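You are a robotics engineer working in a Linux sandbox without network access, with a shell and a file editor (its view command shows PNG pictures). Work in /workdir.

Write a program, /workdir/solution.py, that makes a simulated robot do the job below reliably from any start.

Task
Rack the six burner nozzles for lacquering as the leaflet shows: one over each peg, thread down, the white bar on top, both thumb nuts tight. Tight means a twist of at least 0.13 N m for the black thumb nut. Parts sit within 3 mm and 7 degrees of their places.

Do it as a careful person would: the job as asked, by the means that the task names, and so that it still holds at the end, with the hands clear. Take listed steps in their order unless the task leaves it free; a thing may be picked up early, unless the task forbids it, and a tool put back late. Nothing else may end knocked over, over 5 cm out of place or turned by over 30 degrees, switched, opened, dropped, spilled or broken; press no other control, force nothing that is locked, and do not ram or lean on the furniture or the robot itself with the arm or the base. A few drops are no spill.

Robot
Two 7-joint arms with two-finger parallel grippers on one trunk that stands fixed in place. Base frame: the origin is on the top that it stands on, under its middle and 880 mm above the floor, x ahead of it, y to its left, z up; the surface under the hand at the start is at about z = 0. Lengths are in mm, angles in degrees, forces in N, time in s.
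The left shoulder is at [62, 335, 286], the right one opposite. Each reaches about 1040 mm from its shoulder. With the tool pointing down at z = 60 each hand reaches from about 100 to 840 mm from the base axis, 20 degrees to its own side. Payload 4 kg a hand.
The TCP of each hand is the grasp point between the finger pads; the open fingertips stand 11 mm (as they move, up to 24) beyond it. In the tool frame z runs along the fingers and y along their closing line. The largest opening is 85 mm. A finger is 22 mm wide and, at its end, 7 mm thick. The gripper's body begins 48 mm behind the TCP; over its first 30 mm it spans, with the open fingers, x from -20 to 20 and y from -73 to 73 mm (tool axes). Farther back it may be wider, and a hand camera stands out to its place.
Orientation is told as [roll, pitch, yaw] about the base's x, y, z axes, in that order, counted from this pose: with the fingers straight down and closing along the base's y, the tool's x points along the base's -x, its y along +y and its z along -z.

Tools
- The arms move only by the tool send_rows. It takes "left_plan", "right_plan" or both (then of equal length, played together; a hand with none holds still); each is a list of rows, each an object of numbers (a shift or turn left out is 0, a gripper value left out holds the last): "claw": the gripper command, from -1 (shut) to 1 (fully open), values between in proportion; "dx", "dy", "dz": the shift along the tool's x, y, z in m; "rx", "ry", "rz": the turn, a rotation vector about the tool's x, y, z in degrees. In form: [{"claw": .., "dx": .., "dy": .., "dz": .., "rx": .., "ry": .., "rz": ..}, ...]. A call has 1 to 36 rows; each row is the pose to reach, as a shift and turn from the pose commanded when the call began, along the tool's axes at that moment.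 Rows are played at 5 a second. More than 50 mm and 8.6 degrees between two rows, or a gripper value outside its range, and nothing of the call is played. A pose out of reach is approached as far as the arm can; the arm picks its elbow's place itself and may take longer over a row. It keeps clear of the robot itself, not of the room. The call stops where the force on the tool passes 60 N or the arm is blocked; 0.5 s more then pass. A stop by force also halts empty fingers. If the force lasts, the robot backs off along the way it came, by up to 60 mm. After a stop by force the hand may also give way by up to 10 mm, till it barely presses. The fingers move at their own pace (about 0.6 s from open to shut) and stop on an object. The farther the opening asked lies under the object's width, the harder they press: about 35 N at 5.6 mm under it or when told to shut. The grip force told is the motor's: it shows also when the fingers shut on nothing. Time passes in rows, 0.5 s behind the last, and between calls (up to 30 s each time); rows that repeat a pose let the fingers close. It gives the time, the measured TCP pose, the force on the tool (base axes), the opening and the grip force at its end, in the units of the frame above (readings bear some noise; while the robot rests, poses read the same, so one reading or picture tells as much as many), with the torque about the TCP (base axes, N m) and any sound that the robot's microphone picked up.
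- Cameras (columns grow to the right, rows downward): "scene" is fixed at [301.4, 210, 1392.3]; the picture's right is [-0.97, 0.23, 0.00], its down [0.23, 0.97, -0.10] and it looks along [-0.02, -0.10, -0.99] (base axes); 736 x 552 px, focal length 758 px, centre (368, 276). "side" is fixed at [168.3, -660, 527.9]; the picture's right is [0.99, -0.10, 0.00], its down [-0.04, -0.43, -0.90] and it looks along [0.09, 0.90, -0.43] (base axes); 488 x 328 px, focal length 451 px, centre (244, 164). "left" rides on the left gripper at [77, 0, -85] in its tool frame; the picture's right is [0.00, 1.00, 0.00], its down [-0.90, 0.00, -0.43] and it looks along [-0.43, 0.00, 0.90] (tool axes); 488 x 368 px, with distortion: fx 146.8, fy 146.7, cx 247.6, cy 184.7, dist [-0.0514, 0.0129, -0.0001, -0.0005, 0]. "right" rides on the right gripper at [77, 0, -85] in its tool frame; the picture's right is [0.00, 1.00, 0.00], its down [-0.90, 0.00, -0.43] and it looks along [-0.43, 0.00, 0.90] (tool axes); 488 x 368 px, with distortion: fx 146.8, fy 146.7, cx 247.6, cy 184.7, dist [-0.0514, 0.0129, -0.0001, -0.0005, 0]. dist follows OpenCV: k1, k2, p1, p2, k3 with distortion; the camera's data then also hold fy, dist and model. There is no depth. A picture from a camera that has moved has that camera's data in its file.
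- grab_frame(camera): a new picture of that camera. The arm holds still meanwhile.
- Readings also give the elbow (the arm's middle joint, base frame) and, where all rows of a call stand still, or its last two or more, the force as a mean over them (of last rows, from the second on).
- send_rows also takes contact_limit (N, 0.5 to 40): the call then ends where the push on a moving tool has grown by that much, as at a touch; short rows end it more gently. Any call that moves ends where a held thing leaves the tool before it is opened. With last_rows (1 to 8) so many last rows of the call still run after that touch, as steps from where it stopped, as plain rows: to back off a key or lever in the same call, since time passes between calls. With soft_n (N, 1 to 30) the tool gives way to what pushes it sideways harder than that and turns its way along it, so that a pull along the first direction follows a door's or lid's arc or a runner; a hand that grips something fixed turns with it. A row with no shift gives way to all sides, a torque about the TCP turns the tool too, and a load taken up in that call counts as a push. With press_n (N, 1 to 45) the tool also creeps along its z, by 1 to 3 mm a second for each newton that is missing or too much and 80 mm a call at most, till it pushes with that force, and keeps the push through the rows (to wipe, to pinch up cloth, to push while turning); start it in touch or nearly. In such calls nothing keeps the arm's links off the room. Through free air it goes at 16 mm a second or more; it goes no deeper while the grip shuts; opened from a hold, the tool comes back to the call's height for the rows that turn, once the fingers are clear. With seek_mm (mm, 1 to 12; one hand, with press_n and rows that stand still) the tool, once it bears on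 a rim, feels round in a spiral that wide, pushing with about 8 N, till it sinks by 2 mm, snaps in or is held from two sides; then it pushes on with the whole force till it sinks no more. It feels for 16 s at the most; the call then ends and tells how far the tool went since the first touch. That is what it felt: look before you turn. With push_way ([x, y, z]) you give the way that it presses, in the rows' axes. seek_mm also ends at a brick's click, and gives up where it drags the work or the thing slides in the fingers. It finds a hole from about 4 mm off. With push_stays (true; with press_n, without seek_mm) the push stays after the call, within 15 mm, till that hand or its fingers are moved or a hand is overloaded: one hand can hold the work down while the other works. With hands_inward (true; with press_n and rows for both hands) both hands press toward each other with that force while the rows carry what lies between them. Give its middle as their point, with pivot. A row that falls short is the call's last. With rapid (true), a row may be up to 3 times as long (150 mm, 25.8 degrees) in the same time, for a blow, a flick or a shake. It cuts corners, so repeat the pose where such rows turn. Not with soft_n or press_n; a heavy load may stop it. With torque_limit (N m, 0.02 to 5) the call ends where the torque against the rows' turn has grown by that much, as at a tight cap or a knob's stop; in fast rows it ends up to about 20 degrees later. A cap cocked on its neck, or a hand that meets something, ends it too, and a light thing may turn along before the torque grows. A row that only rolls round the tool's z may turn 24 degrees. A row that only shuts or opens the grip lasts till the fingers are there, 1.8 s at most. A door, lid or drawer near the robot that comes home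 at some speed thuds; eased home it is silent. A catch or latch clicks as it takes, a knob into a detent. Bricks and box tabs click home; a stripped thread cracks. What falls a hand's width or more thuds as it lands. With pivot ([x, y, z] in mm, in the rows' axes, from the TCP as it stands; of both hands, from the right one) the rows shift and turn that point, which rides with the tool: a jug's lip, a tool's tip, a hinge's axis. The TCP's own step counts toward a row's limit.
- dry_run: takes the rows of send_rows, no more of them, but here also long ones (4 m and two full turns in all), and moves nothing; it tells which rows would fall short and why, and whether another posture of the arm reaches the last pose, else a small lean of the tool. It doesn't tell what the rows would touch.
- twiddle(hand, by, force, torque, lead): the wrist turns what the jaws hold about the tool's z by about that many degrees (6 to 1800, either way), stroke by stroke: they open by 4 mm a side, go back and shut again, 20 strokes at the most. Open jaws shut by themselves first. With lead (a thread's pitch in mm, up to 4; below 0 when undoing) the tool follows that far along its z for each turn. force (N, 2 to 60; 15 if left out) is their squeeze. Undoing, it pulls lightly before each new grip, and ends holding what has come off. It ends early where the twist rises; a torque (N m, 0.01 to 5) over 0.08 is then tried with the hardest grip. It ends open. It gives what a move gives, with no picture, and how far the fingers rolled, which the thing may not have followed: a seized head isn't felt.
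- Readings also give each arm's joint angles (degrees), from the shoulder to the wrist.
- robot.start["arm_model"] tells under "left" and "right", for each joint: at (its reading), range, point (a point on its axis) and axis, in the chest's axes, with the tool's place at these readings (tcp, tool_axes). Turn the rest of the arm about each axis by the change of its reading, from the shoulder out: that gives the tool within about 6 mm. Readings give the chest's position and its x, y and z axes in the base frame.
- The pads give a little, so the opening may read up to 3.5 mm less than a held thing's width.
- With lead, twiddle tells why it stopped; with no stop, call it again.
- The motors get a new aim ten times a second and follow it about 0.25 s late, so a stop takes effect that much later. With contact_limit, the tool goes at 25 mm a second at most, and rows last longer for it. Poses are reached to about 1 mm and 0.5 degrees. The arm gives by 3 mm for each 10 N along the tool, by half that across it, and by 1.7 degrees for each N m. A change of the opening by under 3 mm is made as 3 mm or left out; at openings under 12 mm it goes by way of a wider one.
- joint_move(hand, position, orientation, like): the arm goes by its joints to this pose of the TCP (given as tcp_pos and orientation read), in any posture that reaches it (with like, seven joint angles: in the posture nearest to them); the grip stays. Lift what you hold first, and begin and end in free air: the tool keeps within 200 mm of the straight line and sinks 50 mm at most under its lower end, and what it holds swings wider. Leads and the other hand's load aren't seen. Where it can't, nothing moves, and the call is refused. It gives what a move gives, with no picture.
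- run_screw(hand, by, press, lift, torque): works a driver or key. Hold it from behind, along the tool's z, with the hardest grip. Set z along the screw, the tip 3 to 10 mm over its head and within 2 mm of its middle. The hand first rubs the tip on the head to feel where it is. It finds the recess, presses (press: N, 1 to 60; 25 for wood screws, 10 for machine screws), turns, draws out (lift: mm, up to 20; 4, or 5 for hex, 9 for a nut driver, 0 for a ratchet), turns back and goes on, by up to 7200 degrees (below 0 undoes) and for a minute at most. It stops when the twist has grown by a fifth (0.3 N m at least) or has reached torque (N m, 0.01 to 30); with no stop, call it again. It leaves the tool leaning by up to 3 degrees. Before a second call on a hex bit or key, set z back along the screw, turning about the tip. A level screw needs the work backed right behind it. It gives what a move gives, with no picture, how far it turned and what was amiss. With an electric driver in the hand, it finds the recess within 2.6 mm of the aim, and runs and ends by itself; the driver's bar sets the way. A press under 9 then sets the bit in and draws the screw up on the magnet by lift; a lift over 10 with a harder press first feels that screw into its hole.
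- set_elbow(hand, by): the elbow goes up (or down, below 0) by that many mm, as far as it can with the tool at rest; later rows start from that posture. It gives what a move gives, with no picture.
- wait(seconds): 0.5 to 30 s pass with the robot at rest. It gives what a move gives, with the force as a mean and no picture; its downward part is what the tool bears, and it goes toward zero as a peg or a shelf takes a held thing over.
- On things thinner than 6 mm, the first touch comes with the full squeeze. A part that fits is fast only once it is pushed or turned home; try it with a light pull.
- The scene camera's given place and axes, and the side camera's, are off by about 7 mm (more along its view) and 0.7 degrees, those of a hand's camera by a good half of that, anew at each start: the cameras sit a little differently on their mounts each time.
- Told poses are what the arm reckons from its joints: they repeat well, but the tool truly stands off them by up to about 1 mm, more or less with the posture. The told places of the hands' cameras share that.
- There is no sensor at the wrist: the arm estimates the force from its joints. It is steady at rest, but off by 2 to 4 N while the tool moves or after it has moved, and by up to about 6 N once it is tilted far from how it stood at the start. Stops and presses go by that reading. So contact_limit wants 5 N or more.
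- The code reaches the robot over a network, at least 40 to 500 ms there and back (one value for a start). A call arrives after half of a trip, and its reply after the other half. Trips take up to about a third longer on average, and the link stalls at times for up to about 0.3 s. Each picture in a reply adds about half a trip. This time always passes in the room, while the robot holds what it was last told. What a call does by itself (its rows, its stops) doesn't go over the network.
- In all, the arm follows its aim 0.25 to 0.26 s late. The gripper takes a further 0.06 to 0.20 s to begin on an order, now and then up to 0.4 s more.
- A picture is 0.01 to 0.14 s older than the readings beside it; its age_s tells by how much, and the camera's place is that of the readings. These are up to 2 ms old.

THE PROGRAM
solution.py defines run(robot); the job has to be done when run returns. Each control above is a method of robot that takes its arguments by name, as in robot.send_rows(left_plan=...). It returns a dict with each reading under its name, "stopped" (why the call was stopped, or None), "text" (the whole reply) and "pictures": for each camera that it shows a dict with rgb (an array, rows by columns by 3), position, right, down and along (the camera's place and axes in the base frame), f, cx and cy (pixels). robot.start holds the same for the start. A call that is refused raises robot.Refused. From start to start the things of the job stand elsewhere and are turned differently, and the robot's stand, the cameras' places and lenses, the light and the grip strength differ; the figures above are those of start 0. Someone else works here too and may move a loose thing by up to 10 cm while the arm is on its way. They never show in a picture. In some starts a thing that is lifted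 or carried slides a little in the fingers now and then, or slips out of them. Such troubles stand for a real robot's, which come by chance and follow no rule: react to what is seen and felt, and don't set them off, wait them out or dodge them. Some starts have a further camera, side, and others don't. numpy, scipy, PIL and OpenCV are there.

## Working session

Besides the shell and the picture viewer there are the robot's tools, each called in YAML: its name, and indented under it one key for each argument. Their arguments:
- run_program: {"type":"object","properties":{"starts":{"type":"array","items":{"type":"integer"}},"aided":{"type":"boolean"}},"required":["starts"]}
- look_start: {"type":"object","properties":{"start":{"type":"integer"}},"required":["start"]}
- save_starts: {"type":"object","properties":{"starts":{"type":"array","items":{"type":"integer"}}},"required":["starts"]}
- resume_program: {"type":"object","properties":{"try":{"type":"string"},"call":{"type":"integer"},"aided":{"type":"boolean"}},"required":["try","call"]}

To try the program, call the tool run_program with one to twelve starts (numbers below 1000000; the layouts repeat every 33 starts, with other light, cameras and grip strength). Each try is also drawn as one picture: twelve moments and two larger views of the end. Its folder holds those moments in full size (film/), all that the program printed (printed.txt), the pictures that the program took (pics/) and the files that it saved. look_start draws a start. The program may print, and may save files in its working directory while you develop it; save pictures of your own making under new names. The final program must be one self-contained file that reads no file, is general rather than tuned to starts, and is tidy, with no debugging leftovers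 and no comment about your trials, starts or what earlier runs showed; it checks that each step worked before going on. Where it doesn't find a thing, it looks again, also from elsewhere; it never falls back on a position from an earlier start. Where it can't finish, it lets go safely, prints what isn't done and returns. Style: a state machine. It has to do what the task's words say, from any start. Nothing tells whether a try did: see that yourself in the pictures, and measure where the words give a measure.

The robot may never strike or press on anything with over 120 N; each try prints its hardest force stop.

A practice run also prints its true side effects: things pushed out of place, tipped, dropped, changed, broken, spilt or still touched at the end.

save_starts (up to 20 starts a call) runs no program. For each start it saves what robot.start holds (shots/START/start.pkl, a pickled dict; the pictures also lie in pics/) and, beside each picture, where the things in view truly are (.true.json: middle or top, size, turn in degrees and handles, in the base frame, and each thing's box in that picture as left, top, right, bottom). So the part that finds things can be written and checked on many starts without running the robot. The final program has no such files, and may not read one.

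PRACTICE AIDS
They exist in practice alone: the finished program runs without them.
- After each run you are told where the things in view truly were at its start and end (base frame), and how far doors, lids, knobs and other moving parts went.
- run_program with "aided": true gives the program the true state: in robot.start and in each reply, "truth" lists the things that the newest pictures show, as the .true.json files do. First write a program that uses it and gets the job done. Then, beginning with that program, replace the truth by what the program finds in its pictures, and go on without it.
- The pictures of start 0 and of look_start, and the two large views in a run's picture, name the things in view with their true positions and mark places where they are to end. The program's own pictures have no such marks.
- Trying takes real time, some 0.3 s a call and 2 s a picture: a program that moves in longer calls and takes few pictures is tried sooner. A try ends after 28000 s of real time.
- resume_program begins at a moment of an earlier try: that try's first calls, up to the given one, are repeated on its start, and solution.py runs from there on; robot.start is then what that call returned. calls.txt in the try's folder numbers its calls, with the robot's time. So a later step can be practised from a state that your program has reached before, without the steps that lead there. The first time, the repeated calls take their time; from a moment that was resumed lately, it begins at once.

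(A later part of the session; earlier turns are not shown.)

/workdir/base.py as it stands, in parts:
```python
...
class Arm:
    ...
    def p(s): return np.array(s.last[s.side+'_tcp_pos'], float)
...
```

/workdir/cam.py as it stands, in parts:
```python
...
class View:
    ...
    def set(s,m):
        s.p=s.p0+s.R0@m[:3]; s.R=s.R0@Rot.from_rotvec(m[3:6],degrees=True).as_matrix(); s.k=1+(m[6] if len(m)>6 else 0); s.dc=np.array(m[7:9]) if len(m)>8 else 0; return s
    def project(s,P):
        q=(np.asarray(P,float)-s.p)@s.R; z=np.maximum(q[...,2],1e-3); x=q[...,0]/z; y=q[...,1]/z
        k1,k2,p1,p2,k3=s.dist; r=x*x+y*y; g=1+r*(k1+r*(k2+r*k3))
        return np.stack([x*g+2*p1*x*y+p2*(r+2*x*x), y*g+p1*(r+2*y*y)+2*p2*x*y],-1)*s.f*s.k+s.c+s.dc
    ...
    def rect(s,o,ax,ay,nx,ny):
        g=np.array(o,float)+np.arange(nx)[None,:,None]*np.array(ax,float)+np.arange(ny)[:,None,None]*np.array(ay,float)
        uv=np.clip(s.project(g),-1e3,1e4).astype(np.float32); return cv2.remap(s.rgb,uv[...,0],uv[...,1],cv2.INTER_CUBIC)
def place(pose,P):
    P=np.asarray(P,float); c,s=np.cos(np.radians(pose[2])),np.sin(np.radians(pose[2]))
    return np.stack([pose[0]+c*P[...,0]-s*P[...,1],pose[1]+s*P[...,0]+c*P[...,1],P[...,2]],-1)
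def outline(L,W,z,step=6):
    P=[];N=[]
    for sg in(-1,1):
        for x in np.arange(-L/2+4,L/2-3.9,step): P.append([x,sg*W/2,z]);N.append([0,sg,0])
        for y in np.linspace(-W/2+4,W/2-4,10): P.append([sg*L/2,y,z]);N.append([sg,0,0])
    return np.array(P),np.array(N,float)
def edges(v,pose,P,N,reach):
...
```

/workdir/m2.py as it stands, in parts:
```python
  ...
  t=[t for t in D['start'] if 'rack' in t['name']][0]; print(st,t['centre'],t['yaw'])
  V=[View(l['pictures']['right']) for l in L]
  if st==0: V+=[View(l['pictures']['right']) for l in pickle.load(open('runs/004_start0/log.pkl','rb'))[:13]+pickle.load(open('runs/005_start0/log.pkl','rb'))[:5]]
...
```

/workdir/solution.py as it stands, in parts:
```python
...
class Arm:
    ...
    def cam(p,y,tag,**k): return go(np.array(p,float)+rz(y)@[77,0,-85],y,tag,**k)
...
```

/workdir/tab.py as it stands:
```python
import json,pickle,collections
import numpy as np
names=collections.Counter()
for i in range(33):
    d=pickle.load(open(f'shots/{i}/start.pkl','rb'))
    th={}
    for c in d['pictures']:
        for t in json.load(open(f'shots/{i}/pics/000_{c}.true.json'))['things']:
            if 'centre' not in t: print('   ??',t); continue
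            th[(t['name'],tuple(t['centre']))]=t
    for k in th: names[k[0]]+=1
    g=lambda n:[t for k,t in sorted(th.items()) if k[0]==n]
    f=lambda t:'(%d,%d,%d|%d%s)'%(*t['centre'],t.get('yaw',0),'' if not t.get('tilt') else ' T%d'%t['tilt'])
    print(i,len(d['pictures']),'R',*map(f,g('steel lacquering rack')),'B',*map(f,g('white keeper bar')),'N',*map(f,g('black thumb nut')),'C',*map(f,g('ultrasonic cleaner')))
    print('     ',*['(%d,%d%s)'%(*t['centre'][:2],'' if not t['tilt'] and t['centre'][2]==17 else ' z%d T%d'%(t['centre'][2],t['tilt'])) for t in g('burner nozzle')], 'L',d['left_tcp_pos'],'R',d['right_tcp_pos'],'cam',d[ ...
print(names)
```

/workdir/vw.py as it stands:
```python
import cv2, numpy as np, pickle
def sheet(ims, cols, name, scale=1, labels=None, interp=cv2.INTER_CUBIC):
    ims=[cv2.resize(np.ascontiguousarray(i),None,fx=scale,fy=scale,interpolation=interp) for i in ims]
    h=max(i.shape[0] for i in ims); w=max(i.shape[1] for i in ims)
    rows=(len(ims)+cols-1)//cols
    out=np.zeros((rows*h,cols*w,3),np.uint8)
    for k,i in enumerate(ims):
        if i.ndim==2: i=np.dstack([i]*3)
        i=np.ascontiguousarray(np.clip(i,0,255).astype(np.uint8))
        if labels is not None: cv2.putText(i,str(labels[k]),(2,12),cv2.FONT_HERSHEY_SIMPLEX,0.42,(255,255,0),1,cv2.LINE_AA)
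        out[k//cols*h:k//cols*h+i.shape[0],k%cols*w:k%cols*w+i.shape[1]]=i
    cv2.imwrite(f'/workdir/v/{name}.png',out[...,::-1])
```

```bash
cd /workdir; cat > m3.py <<'E'
from cam import *; from vw import *
import sys
np.set_printoptions(suppress=True,linewidth=200)
def load(st,run='006'):
    D=pickle.load(open(f'runs/{run}_start{st}/log.pkl','rb')); L=[l for l in D['log'] if l['tag']!='scene']
    t=[t for t in D['start'] if 'rack' in t['name']][0]
    A=[View(l['pictures']['right']) for l in L]; V=[v for v,l in zip(A,L) if l['tag'] in('rack','over')]+A[8:10]
    x=np.r_[np.zeros(9),t['centre'][:2],t['yaw'],10,0]
    for reach in (9,5,3,2):
        P,N=outline(178,60,10)
        E=[edges(v.set(x[:9]),x[9:12],P,N,reach) for v in V]
        def res(x):
            return np.concatenate([(((v.set(x[:9]).project(place(x[9:12],P))-e)*n).sum(1)+x[13])[ok] for v,(e,n,ok) in zip(V,E)]+[x[:3]/10,x[3:6]/2,[x[6]*10,x[12]-10],x[7:9]])
        r=opt.least_squares(res,x,loss='soft_l1',f_scale=.2); x=r.x
    print(st,x.round(3),np.median(abs(r.fun)))
    for v in A: v.set(x[:9])
    return D,L,A,x
if __name__=='__main__':
  ims=[];im2=[]
  for st in (0,14,26):
    D,L,A,x=load(st)
    def stack(VV,o,s,nx,ny,cone):
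        acc=0;W=0
        for v in VV:
            g=np.array(o,float)+np.arange(nx)[None,:,None]*np.array([0,-s,0])+np.arange(ny)[:,None,None]*np.array([-s,0,0])
            uv=v.project(g); t=np.linalg.norm(g[...,:2]-v.p[:2],axis=2)/(v.p[2]-o[2])
            w=np.exp(-(t/cone)**2)*((uv[...,1]<200)&(uv[...,1]>1)&(abs(uv[...,0]-244)<242))+1e-30
            acc=acc+w[...,None]*v.rect(o,[0,-s,0],[-s,0,0],nx,ny); W=W+w
        return acc/W[...,None]
    S=[v for v,l in zip(A,L) if l['tag']=='survey']
    if st!=0: ims.append(stack(S,[540,200,34],.6,760,760,.8))
    b=[t for t in D['start'] if 'bar' in t['name']][0]['centre']
    im2.append(stack([v for v,l in zip(A,L) if l['tag']=='bar'],[b[0]+100,b[1]+80,26],.25,480,800,.8))
  sheet(ims,2,'a'); sheet(im2,3,'b')
E
python3 m3.py
```

```text
0 [  0.378   3.968  -6.391  -0.475  -0.027   0.149   0.018  -1.026   0.484 190.17  146.173 -85.018  10.     -0.218] 0.1526478740576094
14 [  1.652  -5.129  -1.393   0.175  -0.083  -0.469   0.01   -0.488   0.069 222.014 106.561 -93.243  10.     -0.053] 0.14607216311827081
26 [ -3.14    0.372  -1.324   0.101   0.177  -0.662   0.019  -0.814   0.651 214.769 118.846 -78.421  10.     -0.298] 0.12369203948101093
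```

View /workdir/v/a.png

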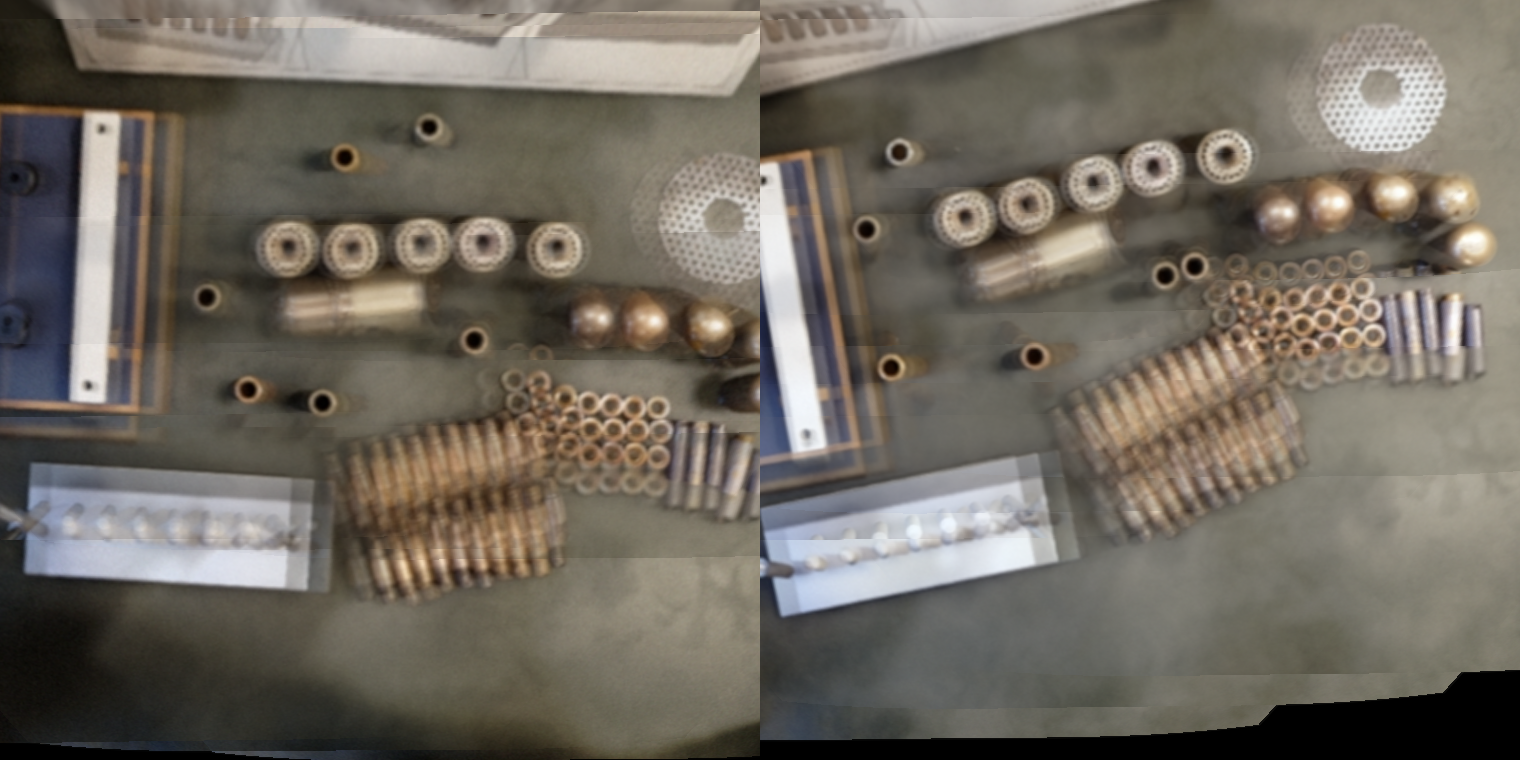

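View /workdir/v/b.png

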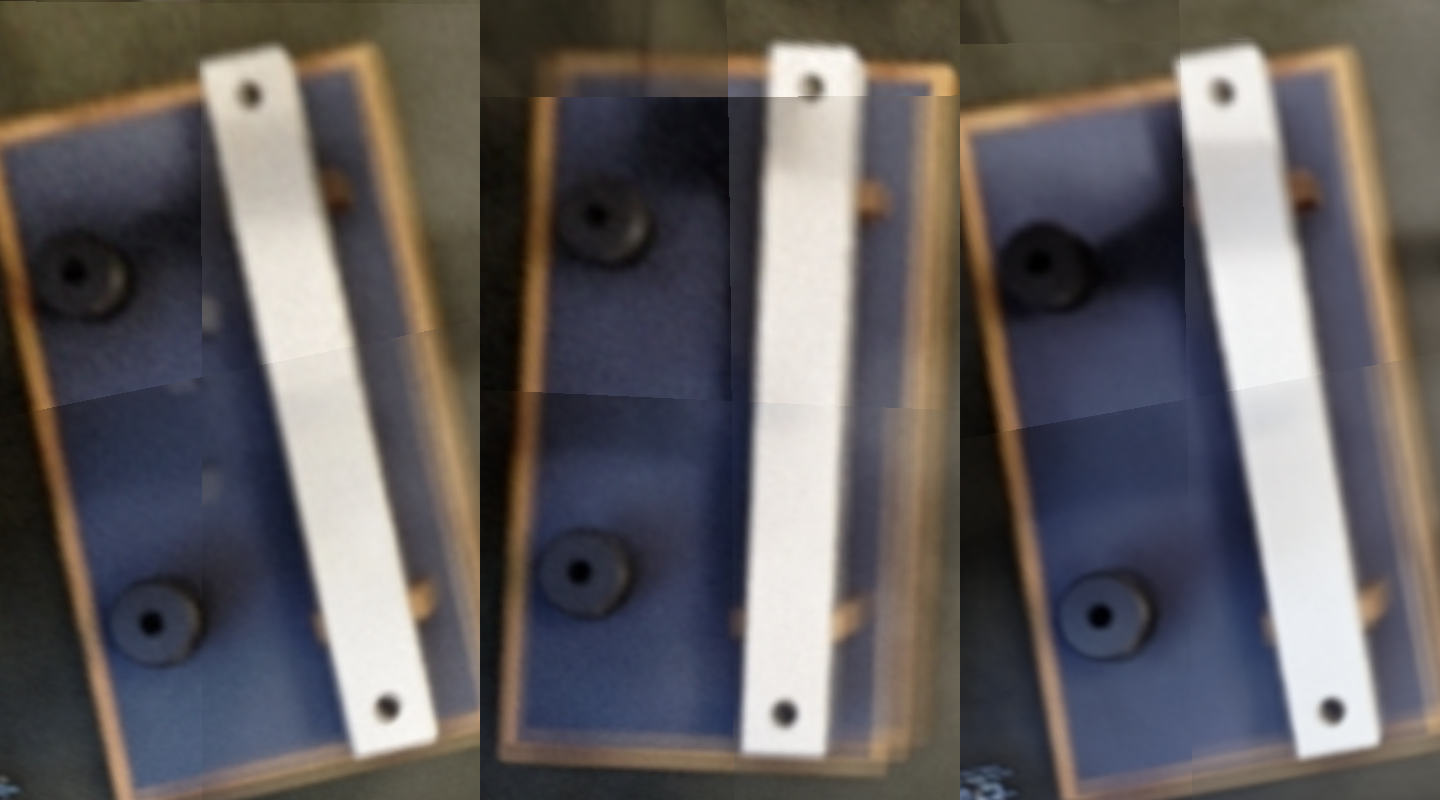

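```bash
cd /workdir
cat > base.py <<'E'
import numpy as np, cv2, pickle, time
from scipy.spatial.transform import Rotation as Rot
np.set_printoptions(suppress=True,linewidth=200,precision=2)
R0 = np.diag([-1.0, 1.0, -1.0])
def R_of(o): return Rot.from_euler('xyz', o, degrees=True).as_matrix() @ R0
def rz(a): return Rot.from_euler('z', a, degrees=True).as_matrix()
def down(y): return rz(y)@R0
LOG=[]
class Arm:
    def __init__(s, robot, side):
        s.robot, s.side = robot, side; s.last = robot.start
        if side+'_tcp_pos' not in s.last: s.last=robot.wait(seconds=.5)
        s.reset()
    def reset(s): s.ap, s.aR, s.var, s.n = s.p, s.R, .3, 1
    def __getitem__(s,k): return np.array(s.last[s.side+'_'+k],float)
    @property
    def p(s): return s['tcp_pos']
    @property
    def R(s): return R_of(s['orientation'])
    def go(s, p=None, R=None, w=None, step=40., turn=8., hold=0, **kw):
        p = s.ap if p is None else np.array(p, float); R = s.aR if R is None else R
        while True:
            d = s.aR.T @ (p - s.ap); rv = Rot.from_matrix(s.aR.T @ R).as_rotvec(degrees=True)
            n = int(max(1, np.ceil(np.linalg.norm(d)/step), np.ceil(np.linalg.norm(rv)/turn)))
            m = min(n, 36-hold); rows=[]
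            for i in list(range(1, m+1))+[m]*hold:
                t=i/n; r=dict(dx=d[0]*t/1e3, dy=d[1]*t/1e3, dz=d[2]*t/1e3, rx=rv[0]*t, ry=rv[1]*t, rz=rv[2]*t)
                if w is not None: r['claw']=w/42.5-1
                rows.append({k:float(v) for k,v in r.items()})
            s.last = s.robot.send_rows(**{s.side+'_plan': rows}, **kw)
            s.ap=s.ap+s.aR@d*m/n; s.aR=s.aR@Rot.from_rotvec(rv*m/n,degrees=True).as_matrix()
            if s.last['stopped'] or 'press_n' in kw or np.linalg.norm(s.p-s.ap)>3: s.reset()
            else:
                if np.linalg.norm(d)>1.5:
                    s.var+=(np.linalg.norm(d)*.0015)**2; g=s.var/(s.var+.14); s.ap=s.ap+g*(s.p-s.ap); s.var*=1-g
                if np.linalg.norm(rv)>1:
                    s.n=min(s.n+1,6); s.aR=s.aR@Rot.from_rotvec(Rot.from_matrix(s.aR.T@s.R).as_rotvec()/s.n).as_matrix()
            if m==n or s.last['stopped']: return s.last
    def show(s,tag=''):
        known=('clock','left_','right_','chest','right joints','left joints')
        ex=[l for l in s.last['text'].split('\n') if not l.startswith(known)]
        print(tag,s.p,s['orientation'],'w',s['gripper_width'],s['grasp_force'],'F',s['force'],'M',s['moment'],s.last['stopped'] or '',*ex)
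    def pic(s,tag='',cam=None):
        g=s.robot.grab_frame(camera=cam or s.side); LOG.append(dict(s.last,pictures=g['pictures'],tag=tag,truth=g.get('truth'))); return g
def things(r, name): return [t for t in r['truth'] if name in t['name']]
def near(g,name,p): 
    t=min(things(g,name),key=lambda t:np.linalg.norm(np.array(t['centre'])[:2]-p[:2]),default=None)
    return t and (t['centre'],t['yaw'],t['tilt'])
def run(robot):
    try: main(robot)
    finally: pickle.dump(LOG,open('log.pkl','wb'))
E
cat > ex4.py <<'E'
def main(robot):
    A=Arm(robot,'right'); B=Arm(robot,'left')
    B.go([B.p[0],B.p[1],380]); B.go([330,640,380],R_of([0,0,30]))
    rack=np.array([190.2,146.4,0]); ry=-85.2; u=rz(ry)@[1,0,0]; v=rz(ry)@[0,1,0]
    A.go([290,140,150],down(ry),w=16)
    for w in (16,30):
        A.go([290,140,32],w=w); A.show('above')
        A.go([290,140,15],step=1,contact_limit=5); A.show('touch')
    A.go([290,140,80],w=28)
    A.go([265,98,80]); A.pic('hover')
    A.go([265,98,44],step=15); A.pic('open'); A.show('open')
    A.go(w=0); A.show('grip'); g=A.pic('grip'); print(near(g,'burner',A.p))
    A.go([265,98,120],step=20); A.show('lift'); g=A.pic('lift'); print(near(g,'burner',A.p))
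    peg=rack+11*u
    A.go(peg+[0,0,120])
    for off in ([0,0],[1,0],[2,0],[3,0],[0,1.5],[0,-1.5],[0,-2.5],[-2,0]):
        q=peg+off[0]*u+off[1]*v
        A.go([*A.ap[:2],80]); A.go(q+[0,0,82]); A.go(q+[0,0,76]); A.show(f'over {off} {q}')
        if off==[0,0]: A.pic('over')
        A.go(q+[0,0,58],step=2,contact_limit=7); A.show('   in')
    g=A.pic('in'); print(near(g,'burner',A.p),near(g,'steel',A.p))
    A.go([*A.ap[:2],80]); A.go(peg+[0,0,76]); A.go(peg+[0,0,50],step=2,contact_limit=7); A.show('seat')
    A.go(w=26); A.show('rel'); A.go(peg+[0,0,100]);  g=A.pic('done'); print(near(g,'burner',A.p),near(g,'steel',A.p))
E
cat base.py ex4.py > solution.py
```

```text
(no output)
```

run_program:
  starts: [0]
  aided: true

```text
start 0: the program ran to its end; ended at 74 s after 57 calls; force stops 0; side effects: none; picture: runs/007_start0/film.png
truly, at the start (base frame, mm): steel lacquering rack middle [190.0, 147.0, 33.0], turned -85.0 degrees; burner nozzle middle [362.0, 137.0, 17.0], turned -60.0 degrees; burner nozzle middle [265.0, 98.0, 17.0], turned 28.0 degrees; burner nozzle middle [432.0, 119.0, 17.0], turned 54.0 degrees; burner nozzle middle [188.0, 29.0, 17.0], turned -164.0 degrees; burner nozzle middle [463.0, 72.0, 17.0], turned 91.0 degrees; burner nozzle middle [467.0, -59.0, 17.0], turned 122.0 degrees; white keeper bar middle [344.0, 200.0, 23.0], turned 12.0 degrees; black thumb nut middle [289.0, 242.0, 17.0], turned 102.0 degrees; black thumb nut middle [377.0, 262.0, 17.0], turned 102.0 degrees; cleaner lid middle [344.0, 444.0, 223.0], turned -81.0 degrees; ultrasonic cleaner middle [344.0, 444.0, 105.0], turned -81.0 degrees; ultrasonic cleaner plug middle [632.0, 531.0, 170.0], turned -81.0 degrees; air chamber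 middle [414.0, -20.0, 21.0], turned -26.0 degrees; air chamber middle [405.0, 16.0, 21.0], turned 11.0 degrees; domed cap middle [383.0, -92.0, 26.0], turned -81.0 degrees
truly, at the end (base frame, mm): steel lacquering rack middle [190.0, 146.0, 33.0], turned -85.0 degrees; burner nozzle middle [362.0, 137.0, 17.0], turned -60.0 degrees; burner nozzle middle [191.0, 135.0, 28.0], turned 27.0 degrees; burner nozzle middle [432.0, 119.0, 17.0], turned 54.0 degrees; burner nozzle middle [188.0, 29.0, 17.0], turned -164.0 degrees; burner nozzle middle [463.0, 72.0, 17.0], turned 91.0 degrees; burner nozzle middle [467.0, -59.0, 17.0], turned 122.0 degrees; white keeper bar middle [344.0, 200.0, 23.0], turned 12.0 degrees; black thumb nut middle [289.0, 242.0, 17.0], turned 102.0 degrees; black thumb nut middle [377.0, 262.0, 17.0], turned 102.0 degrees; threaded pipe nipple middle [249.0, 18.0, 6.0], turned -63.0 degrees; threaded pipe nipple middle [211.0, -5.0, 6.0], turned -67.0 degrees; threaded pipe nipple middle [260.0, 7.0, 6.0], turned -71.0 degrees; threaded pipe nipple middle [218.0, -16.0, 6.0], turned -68.0 degrees; threaded pipe nipple middle [266.0, -5.0, 6.0], turned -72.0 degrees; threaded pipe nipple middle [225.0, -26.0, 6.0], turned -68.0 degrees
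line, as far along as the tool got stopped in row 5 (right hand): the force on the tool changed by as much as was asked; the commanded pose now lies on the row's line, as far along as the tool got
over [0, -1.5] [189.63 135.31   0.  ] [189.9 135.1  75.8] [  0.1  -0.1 -85. ] w 15.6 34.7 F [-1.4 -1.7  1.7] M [0.25 0.   0.04] 
   in [189.4 134.9  72.3] [  0.1  -0.1 -85.1] w 15.6 35.2 F [-2.9 -2.8  2.6] M [ 0.32 -0.39  0.09] stopped in row 5 (right hand): the force on the tool changed by as much as was asked; the commanded pose now lies on the row's line, as far along as the tool got stopped in row 5 (right hand): the force on the tool changed by as much as was asked; the commanded pose now lies on the row's line, as far along as the tool got
over [0, -2.5] [188.63 135.23   0.  ] [188.5 135.8  75.6] [  0.1  -0.1 -85.1] w 15.6 34.5 F [-2.9 -2.2  1.2] M [ 0.36 -0.21  0.01] 
   in [188.5 135.6  72.2] [  0.1  -0.1 -85.1] w 15.6 34.3 F [-3.  -3.   0.8] M [ 0.47 -0.17  0.13] stopped in row 5 (right hand): the force on the tool changed by as much as was asked; the commanded pose now lies on the row's line, as far along as the tool got stopped in row 5 (right hand): the force on the tool changed by as much as was asked; the commanded pose now lies on the row's line, as far along as the tool got
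over [-2, 0] [190.95 137.43   0.  ] [191.5 137.4  75.6] [  0.1  -0.1 -85.1] w 15.6 34.7 F [-2.3 -4.4  1.9] M [ 0.72 -0.2   0.08] 
   in [191.3 137.7  71.9] [  0.1  -0.1 -85.1] w 15.6 34.6 F [-1.9 -3.4  1.9] M [ 0.45 -0.23  0.06] stopped in row 6 (right hand): the force on the tool changed by as much as was asked; the commanded pose now lies on the row's line, as far along as the tool got stopped in row 6 (right hand): the force on the tool changed by as much as was asked; the commanded pose now lies on the row's line, as far along as the tool got
([191.0, 138.0, 45.0], 26.0, 3) ([190.0, 146.0, 33.0], -85.0, 0)
seat [191.  135.7  71.5] [  0.1  -0.1 -85.1] w 15.6 35.1 F [-0.6 -1.   0.6] M [0.19 0.09 0.07] stopped in row 6 (right hand): the force on the tool changed by as much as was asked; the commanded pose now lies on the row's line, as far along as the tool got stopped in row 6 (right hand): the force on the tool changed by as much as was asked; the commanded pose now lies on the row's line, as far along as the tool got
rel [191.  135.8  71.7] [  0.1  -0.1 -85.1] w 26.4 0.1 F [-0.4 -1.1  0.6] M [0.18 0.13 0.07] 
([191.0, 135.0, 28.0], 27.0, 0) ([190.0, 146.0, 33.0], -85.0, 0)
```

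```bash
cd /workdir; sed -i "s/s.last\['stopped'\] or '',\*ex)/*[e[:200] for e in ex])/" base.py; cut -c1-150 runs/007_start0/printed.txt | head -18; python3 -c "
from vw import *
L=pickle.load(open('runs/007_start0/log.pkl','rb'))
sheet([l['pictures']['right']['rgb'][130:270,185:305] for l in L],4,'a',3.2,[l['tag'] for l in L])
"
```

```text
above [289.5 141.3  31.7] [  0.1  -0.1 -85. ] w 15.6 0.0 F [-2.4 -4.5  1.5] M [ 0.76 -0.44 -0.06] 
touch [289.8 140.6  24. ] [  0.1  -0.1 -85.1] w 15.6 0.1 F [-2.7 -2.5  2.5] M [ 0.33 -0.33  0.24] stopped in row 10 (right hand): the force on the too
above [290.6 139.5  32.3] [  0.1  -0.1 -85.1] w 30.4 0.2 F [-1.6 -1.5 -0.4] M [ 0.23 -0.1  -0.22] 
touch [289.8 139.8  23.3] [  0.1  -0.1 -85.1] w 30.4 0.2 F [-1.6 -1.7  1.3] M [ 0.23 -0.28  0.02] stopped in row 12 (right hand): the force on the too
open [264.6  98.1  43.2] [  0.   -0.1 -85. ] w 27.6 0.0 F [-3.1 -3.4  1.8] M [ 0.48 -0.45  0.05] 
grip [265.1  98.5  44.1] [  0.1  -0.1 -85.1] w 15.6 34.7 F [-2.6 -3.4  2.1] M [ 0.48 -0.42  0.05] 
([265.0, 98.0, 17.0], 28.0, 0)
lift [265.2  98.4 120.1] [  0.1   0.  -85.1] w 15.6 34.6 F [-3.  -1.   1.2] M [ 0.26 -0.27 -0.05] 
([265.0, 98.0, 93.0], 28.0, 0)
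over [0, 0] [191.12 135.44   0.  ] [190.6 135.9  75.6] [  0.1  -0.1 -85. ] w 15.6 34.5 F [-2.  -3.1 -0.2] M [ 0.41 -0.21 -0.02] 
   in [191.1 135.7  57.9] [  0.1  -0.1 -85.1] w 15.6 35.1 F [-3.1 -2.4  1.2] M [ 0.4  -0.36  0.16] 
over [1, 0] [191.2  134.44   0.  ] [190.7 134.3  76.3] [  0.1  -0.1 -85.1] w 15.6 34.7 F [-1.7 -2.2  1.8] M [ 0.48 -0.12 -0.01] 
   in [190.9 135.1  58.9] [  0.1   0.2 -85.1] w 15.6 34.4 F [-1.1  0.4  4.2] M [ 0.43 -0.36 -0.02] 
over [2, 0] [191.29 133.45   0.  ] [190.8 133.8  76.1] [  0.1  -0.1 -85. ] w 15.6 34.7 F [-1.5 -2.7  1.9] M [ 0.4  -0.07  0.04] 
   in [191.  134.6  59.4] [  0.2   0.2 -85.1] w 15.6 34.6 F [-1.3 -0.1  2.9] M [ 0.42 -0.33  0.12] 
over [3, 0] [191.37 132.45   0.  ] [191.8 132.2  75.9] [  0.1  -0.1 -85.1] w 15.6 34.6 F [-0.8 -1.3  0.4] M [ 0.2  -0.11 -0.05] 
   in [190.7 133.7  58.2] [  0.1   0.2 -85.1] w 15.6 34.4 F [-1.6 -0.2  4.3] M [ 0.46 -0.21  0.05] 
over [0, 1.5] [192.62 135.56   0.  ] [192.9 135.8  75.6] [  0.1  -0.1 -85.1] w 15.6 34.4 F [-0.6 -2.4  1.2] M [ 0.37 -0.04  0.07] 
```

View /workdir/v/a.png

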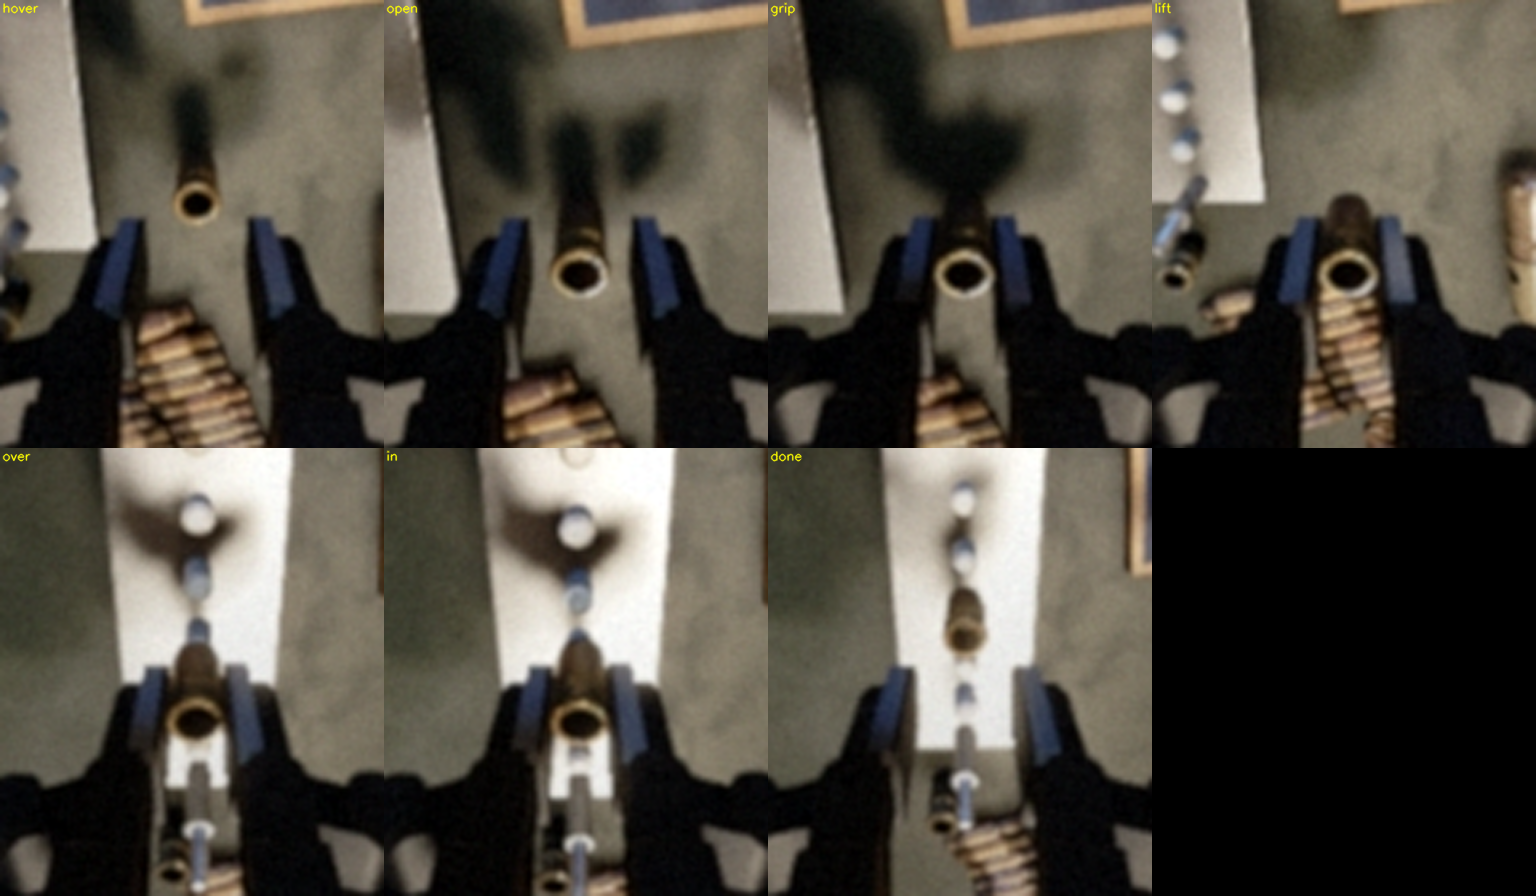

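```bash
cd /workdir; cat > ex5.py <<'E'
def main(robot):
    A=Arm(robot,'right'); B=Arm(robot,'left')
    B.go([B.p[0],B.p[1],380]); B.go([330,640,380],R_of([0,0,30]))
    rack=np.array([190.2,146.4,0]); ry=-85.2; u=rz(ry)@[1,0,0]; v=rz(ry)@[0,1,0]
    A.go([330,-250,230],down(-20),w=32); A.pic('hand','side')
    A.go([330,-250,230],down(-110)); A.pic('hand','side')
    bar=np.array([343.9,200.4,0])
    A.go(bar+[0,-20,150],down(12.5)); A.go(bar+[0,0,80]); A.pic('hover')
    A.go(bar+[0,0,42],step=10,contact_limit=10); A.show('open'); A.pic('open')
    A.go(w=0); A.show('grip'); A.pic('grip')
    A.go(bar+[0,0,110],step=20); g=A.pic('lift'); print(near(g,'keeper',A.p))
    A.go(rack+[0,0,110]); A.go(rack+[0,0,110],down(ry)); A.go(rack+[0,0,100]); A.go(rack+[0,0,92]); A.show('over'); g=A.pic('over'); print(near(g,'keeper',A.p))
    A.go(rack+[0,0,62],step=2,contact_limit=8); A.show('in'); g=A.pic('in'); print(near(g,'keeper',A.p),near(g,'steel',A.p))
    if A.p[2]>72:
        A.go(hold=3,press_n=10,seek_mm=3); A.show('seek'); g=A.pic('seek'); print(near(g,'keeper',A.p),near(g,'steel',A.p))
    A.go(w=32); A.go(rack+[0,0,120]); g=A.pic('done'); print(near(g,'keeper',A.p),near(g,'steel',A.p))
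    A.go([250,150,120],down(-180)); A.go([270,170,120],down(-261))
    for nut,sg in (([289,242,0],1),([377,262,0],-1)):
        nut=np.array(nut,float)
        A.go(nut+[0,-60,120],down(-261),w=32)
        A.go(nut+[0,-20,70]); A.pic('nuthover')
        A.go(nut+[0,0,70],contact_limit=8); A.show('side')
        A.go(nut+[0,0,39],step=5,contact_limit=8); A.show('open'); A.pic('open')
        A.go(w=0); A.show('grip'); A.pic('grip')
        A.go(nut+[0,0,70],step=5,contact_limit=8); A.show('up');A.go(nut+[0,-50,120]); g=A.pic('lift'); print(near(g,'thumb',A.p))
        q=rack+sg*78*u
        A.go(q+[0,0,120],down(-130)); A.go(q+[0,0,108]); A.go(q+[0,0,100]); A.show('over'); A.pic('over')
        A.go(q+[0,0,85],step=1,contact_limit=6); A.show('on'); g=A.pic('on'); print(near(g,'thumb',A.p))
        for k in range(5):
            A.last=robot.twiddle(hand='right',by=1080,force=15,torque=.2,lead=1); A.reset(); A.show('tw'); print(A.last['clock']); g=A.pic('tw'); print(near(g,'thumb',A.p),near(g,'steel',A.p))
            if k==0: print({a:b for a,b in A.last.items() if not a.startswith(('left','right_','chest','text','truth'))})
            if A.last['stopped'] or A.p[2]<83: break
        A.go(w=32); A.go(A.p+[0,0,40]); A.go([250,150,125],down(-130));A.go([270,170,120],down(-261))
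E
cat base.py ex5.py > solution.py
```

```text
(no output)
```

run_program:
  starts: [0]
  aided: true

```text
start 0: the program ran to its end; ended at 424 s after 79 calls; force stops 0; side effects: none; picture: runs/008_start0/film.png
truly, at the start (base frame, mm): steel lacquering rack middle [190.0, 147.0, 33.0], turned -85.0 degrees; burner nozzle middle [362.0, 137.0, 17.0], turned -60.0 degrees; burner nozzle middle [265.0, 98.0, 17.0], turned 28.0 degrees; burner nozzle middle [432.0, 119.0, 17.0], turned 54.0 degrees; burner nozzle middle [188.0, 29.0, 17.0], turned -164.0 degrees; burner nozzle middle [463.0, 72.0, 17.0], turned 91.0 degrees; burner nozzle middle [467.0, -59.0, 17.0], turned 122.0 degrees; white keeper bar middle [344.0, 200.0, 23.0], turned 12.0 degrees; black thumb nut middle [289.0, 242.0, 17.0], turned 102.0 degrees; black thumb nut middle [377.0, 262.0, 17.0], turned 102.0 degrees; cleaner lid middle [344.0, 444.0, 223.0], turned -81.0 degrees; ultrasonic cleaner middle [344.0, 444.0, 105.0], turned -81.0 degrees; ultrasonic cleaner plug middle [632.0, 531.0, 170.0], turned -81.0 degrees; air chamber middle [414.0, -20.0, 21.0], turned -26.0 degrees; air chamber middle [405.0, 16.0, 21.0], turned 11.0 degrees; domed cap middle [383.0, -92.0, 26.0], turned -81.0 degrees
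truly, at the end (base frame, mm): steel lacquering rack middle [189.0, 147.0, 33.0], turned -85.0 degrees; burner nozzle middle [362.0, 137.0, 17.0], turned -60.0 degrees; burner nozzle middle [265.0, 98.0, 17.0], turned 28.0 degrees; burner nozzle middle [432.0, 119.0, 17.0], turned 54.0 degrees; burner nozzle middle [188.0, 29.0, 17.0], turned -164.0 degrees; burner nozzle middle [463.0, 72.0, 17.0], turned 91.0 degrees; burner nozzle middle [467.0, -59.0, 17.0], turned 122.0 degrees; white keeper bar middle [189.0, 148.0, 48.0], turned -85.0 degrees; black thumb nut middle [196.0, 69.0, 59.0], turned -126.0 degrees; black thumb nut middle [183.0, 225.0, 64.0], turned -123.0 degrees; nozzle rack parts board middle [339.0, 225.0, 10.0], turned 12.0 degrees; domed cap middle [356.0, 68.0, 15.0], turned -162.0 degrees; air chamber middle [387.0, 94.0, 21.0], turned -73.0 degrees; threaded pipe nipple middle [249.0, 18.0, 6.0], turned -63.0 degrees; air chamber middle [394.0, 56.0, 21.0], turned -153.0 degrees; cleaner timer middle [259.0, 358.0, 61.0], turned to 0.0 degrees (shut 0.0, open 270.0)
truly, parts that move: cleaner timer turns from 0 (shut) to 270 (open) degrees: 0 at the start, 0 to 0 on the way, 0 at the end
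([289.0, 192.0, 98.0], 103.0, 0)
over [196.8  68.3  99.4] [   0.1    0.1 -130.3] w 22.0 34.7 F [-1.3 -4.2  2.1] M [ 0.63 -0.07 -0.02]
on [196.8  68.   88.3] [   0.     0.1 -130.2] w 22.0 34.2 F [-0.5 -1.   2.3] M [0.06 0.01 0.19] stopped in row 15 (right hand): the force on the tool changed by as much as was asked; the commanded pose now lies on the row's line, as far along as the tool got
([197.0, 69.0, 66.0], -127.0, 0)
tw [197.   67.9  86.6] [ 0.6  0.1 79.6] w 32.8 0.0 F [-0.9 -4.4  0.9] M [ 0.75 -0.08 -0.13] fingers rolled: 870.0 strokes: 6
129.1
([197.0, 69.0, 64.0], 88.0, 0) ([190.0, 146.0, 33.0], -85.0, 0)
{'stopped': None, 'clock': 129.1, 'fingers rolled': 870.0, 'strokes': 6, 'pictures': {}}
tw [197.2  68.2  85.3] [ 0.7 -0.1 49.1] w 32.8 0.1 F [-2.4 -2.  -0.6] M [ 0.28 -0.24 -0.01] fingers rolled: 930.0 strokes: 6
200.3
([197.0, 68.0, 61.0], -120.0, 0) ([190.0, 146.0, 33.0], -85.0, 0)
tw [196.2  67.8  84.9] [  -0.9   -0.5 -140.1] w 32.5 0.0 F [-0.8 -2.2  0.5] M [ 0.39 -0.19  0.03] fingers rolled: 720.0 strokes: 7 stopped: the twist at the wrist rose to the torque asked for
273.3
([196.0, 68.0, 59.0], -126.0, 0) ([190.0, 146.0, 33.0], -85.0, 0)
side [377.6 261.8  70.3] [-0.1  0.  99. ] w 32.5 0.0 F [-1.4 -3.1 -1.2] M [ 0.41 -0.2   0.06]
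open [377.  262.   39.1] [ 0.  -0.2 99. ] w 32.5 0.1 F [-1.8 -0.4  2.2] M [ 0.06 -0.28  0.  ]
grip [377.1 261.9  39.2] [-0.1 -0.2 99. ] w 22.0 34.5 F [-1.6  0.6  2.5] M [ 0.02 -0.12  0.11]
up [377.2 261.8  70.2] [-0.1 -0.2 99. ] w 22.0 34.7 F [-1.5 -3.5 -1.4] M [ 0.53 -0.09 -0.19]
([377.0, 212.0, 99.0], 102.0, 0)
over [183.8 223.6  99.9] [  -0.1    0.  -130.1] w 22.0 34.7 F [-2.2 -4.5  1.7] M [ 0.74 -0.2  -0.05]
on [183.6 223.9  93.6] [  -0.1   -0.1 -130.1] w 22.0 35.1 F [-2.8 -3.2  0.4] M [ 0.31 -0.37 -0.03] stopped in row 11 (right hand): the force on the tool changed by as much as was asked; the commanded pose now lies on the row's line, as far along as the tool got
([184.0, 225.0, 72.0], -127.0, 0)
tw [183.6 223.3  92.6] [ 0.5 -0.5 79.4] w 33.5 0.1 F [-3.1 -1.5 -0.3] M [ 0.17 -0.43  0.03] fingers rolled: 870.0 strokes: 6
364.6
([183.0, 224.0, 64.0], 89.0, 0) ([190.0, 146.0, 33.0], -85.0, 0)
{'stopped': None, 'clock': 364.6, 'fingers rolled': 870.0, 'strokes': 6, 'pictures': {}}
tw [183.5 223.   95.4] [  -0.6   -0.3 -134.5] w 0.0 28.1 F [-2.3 -1.6  0.7] M [ 0.27 -0.26 -0.15] fingers rolled: 200.0 strokes: 4 stopped: the grip shut on nothing
415.4
([183.0, 225.0, 64.0], -122.0, 0) ([189.0, 147.0, 33.0], -85.0, 0)
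```

```bash
cd /workdir; cut -c1-150 runs/008_start0/printed.txt | head -16; python3 -c "
from vw import *; from cam import *
L=pickle.load(open('runs/008_start0/log.pkl','rb'))
print([(i,l['tag']) for i,l in enumerate(L)])
ims=[]
for l in L[:2]:
    v=View(l['pictures']['side']); p=np.array(l['right_tcp_pos']); a=np.array([np.cos(np.radians(-20)),np.sin(np.radians(-20)),0])
    im=v.rect(p-130*a+[0,0,260],a/2.5,[0,0,-1/2.5],650,750).copy(); im[::50,::3]=(255,0,0); im[::3,25::50]=(255,0,0); im[:,325]=(0,255,0); im[650]=(0,255,0); ims.append(im)
sheet(ims,2,'a')
K=[3,5,6,7,8,9,10,12,13,14,17,22,23,24]
sheet([L[k]['pictures']['right']['rgb'][85:290,190:300] for k in K],7,'b',2,[L[k]['tag'] for k in K])
"
```

```text
open [344.1 200.3  42.3] [ 0.1  0.1 12.6] w 31.6 0.0 F [-0.9 -2.   1.5] M [ 0.33 -0.06  0.11]
grip [344.  200.4  42.4] [ 0.1  0.1 12.6] w 20.0 34.9 F [-0.8 -2.3  1.4] M [ 0.38 -0.07  0.11]
([344.0, 200.0, 92.0], 12.0, 0)
over [190.1 147.   92.1] [  0.    0.  -85.2] w 20.0 35.1 F [-1.3 -2.6  1.2] M [ 0.29 -0.12  0.05]
([190.0, 148.0, 73.0], -85.0, 0)
in [190.  146.9  66.6] [  0.    0.1 -85.2] w 20.0 34.6 F [-1.9 -1.3  1.4] M [ 0.16 -0.17 -0.02] stopped in row 16 (right hand): the force on the tool 
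([190.0, 147.0, 48.0], -85.0, 0) ([190.0, 147.0, 33.0], -85.0, 0)
([190.0, 147.0, 48.0], -85.0, 0) ([190.0, 147.0, 33.0], -85.0, 0)
side [288.5 241.4  69.8] [ 0.1  0.1 98.9] w 32.0 0.1 F [-1.8 -3.6  0.3] M [ 0.53 -0.25 -0.22]
open [289.4 242.2  39. ] [ 0.1  0.1 98.9] w 32.0 0.0 F [-2.  -2.6  1.1] M [ 0.47 -0.25  0.07]
grip [289.4 242.2  39.3] [ 0.1  0.1 98.9] w 22.0 34.1 F [-1.7 -2.5  1.3] M [ 0.48 -0.22  0.08]
up [288.8 242.   70.1] [ 0.1  0.1 98.9] w 22.0 34.7 F [-3.4 -1.1 -1. ] M [ 0.3  -0.49 -0.28]
([289.0, 192.0, 98.0], 103.0, 0)
over [196.8  68.3  99.4] [   0.1    0.1 -130.3] w 22.0 34.7 F [-1.3 -4.2  2.1] M [ 0.63 -0.07 -0.02]
on [196.8  68.   88.3] [   0.     0.1 -130.2] w 22.0 34.2 F [-0.5 -1.   2.3] M [0.06 0.01 0.19] stopped in row 15 (right hand): the force on the tool 
([197.0, 69.0, 66.0], -127.0, 0)
[(0, 'hand'), (1, 'hand'), (2, 'hover'), (3, 'open'), (4, 'grip'), (5, 'lift'), (6, 'over'), (7, 'in'), (8, 'done'), (9, 'nuthover'), (10, 'open'), (11, 'grip'), (12, 'lift'), (13, 'over'), (14, 'on'), (15, 'tw'), (16, 'tw'), (17, 'tw'), (18, 'nuthover'), (19, 'open'), (20, 'grip'), (21, 'lift'), (22, 'over'), (23, 'on'), (24, 'tw'), (25, 'tw')]
```

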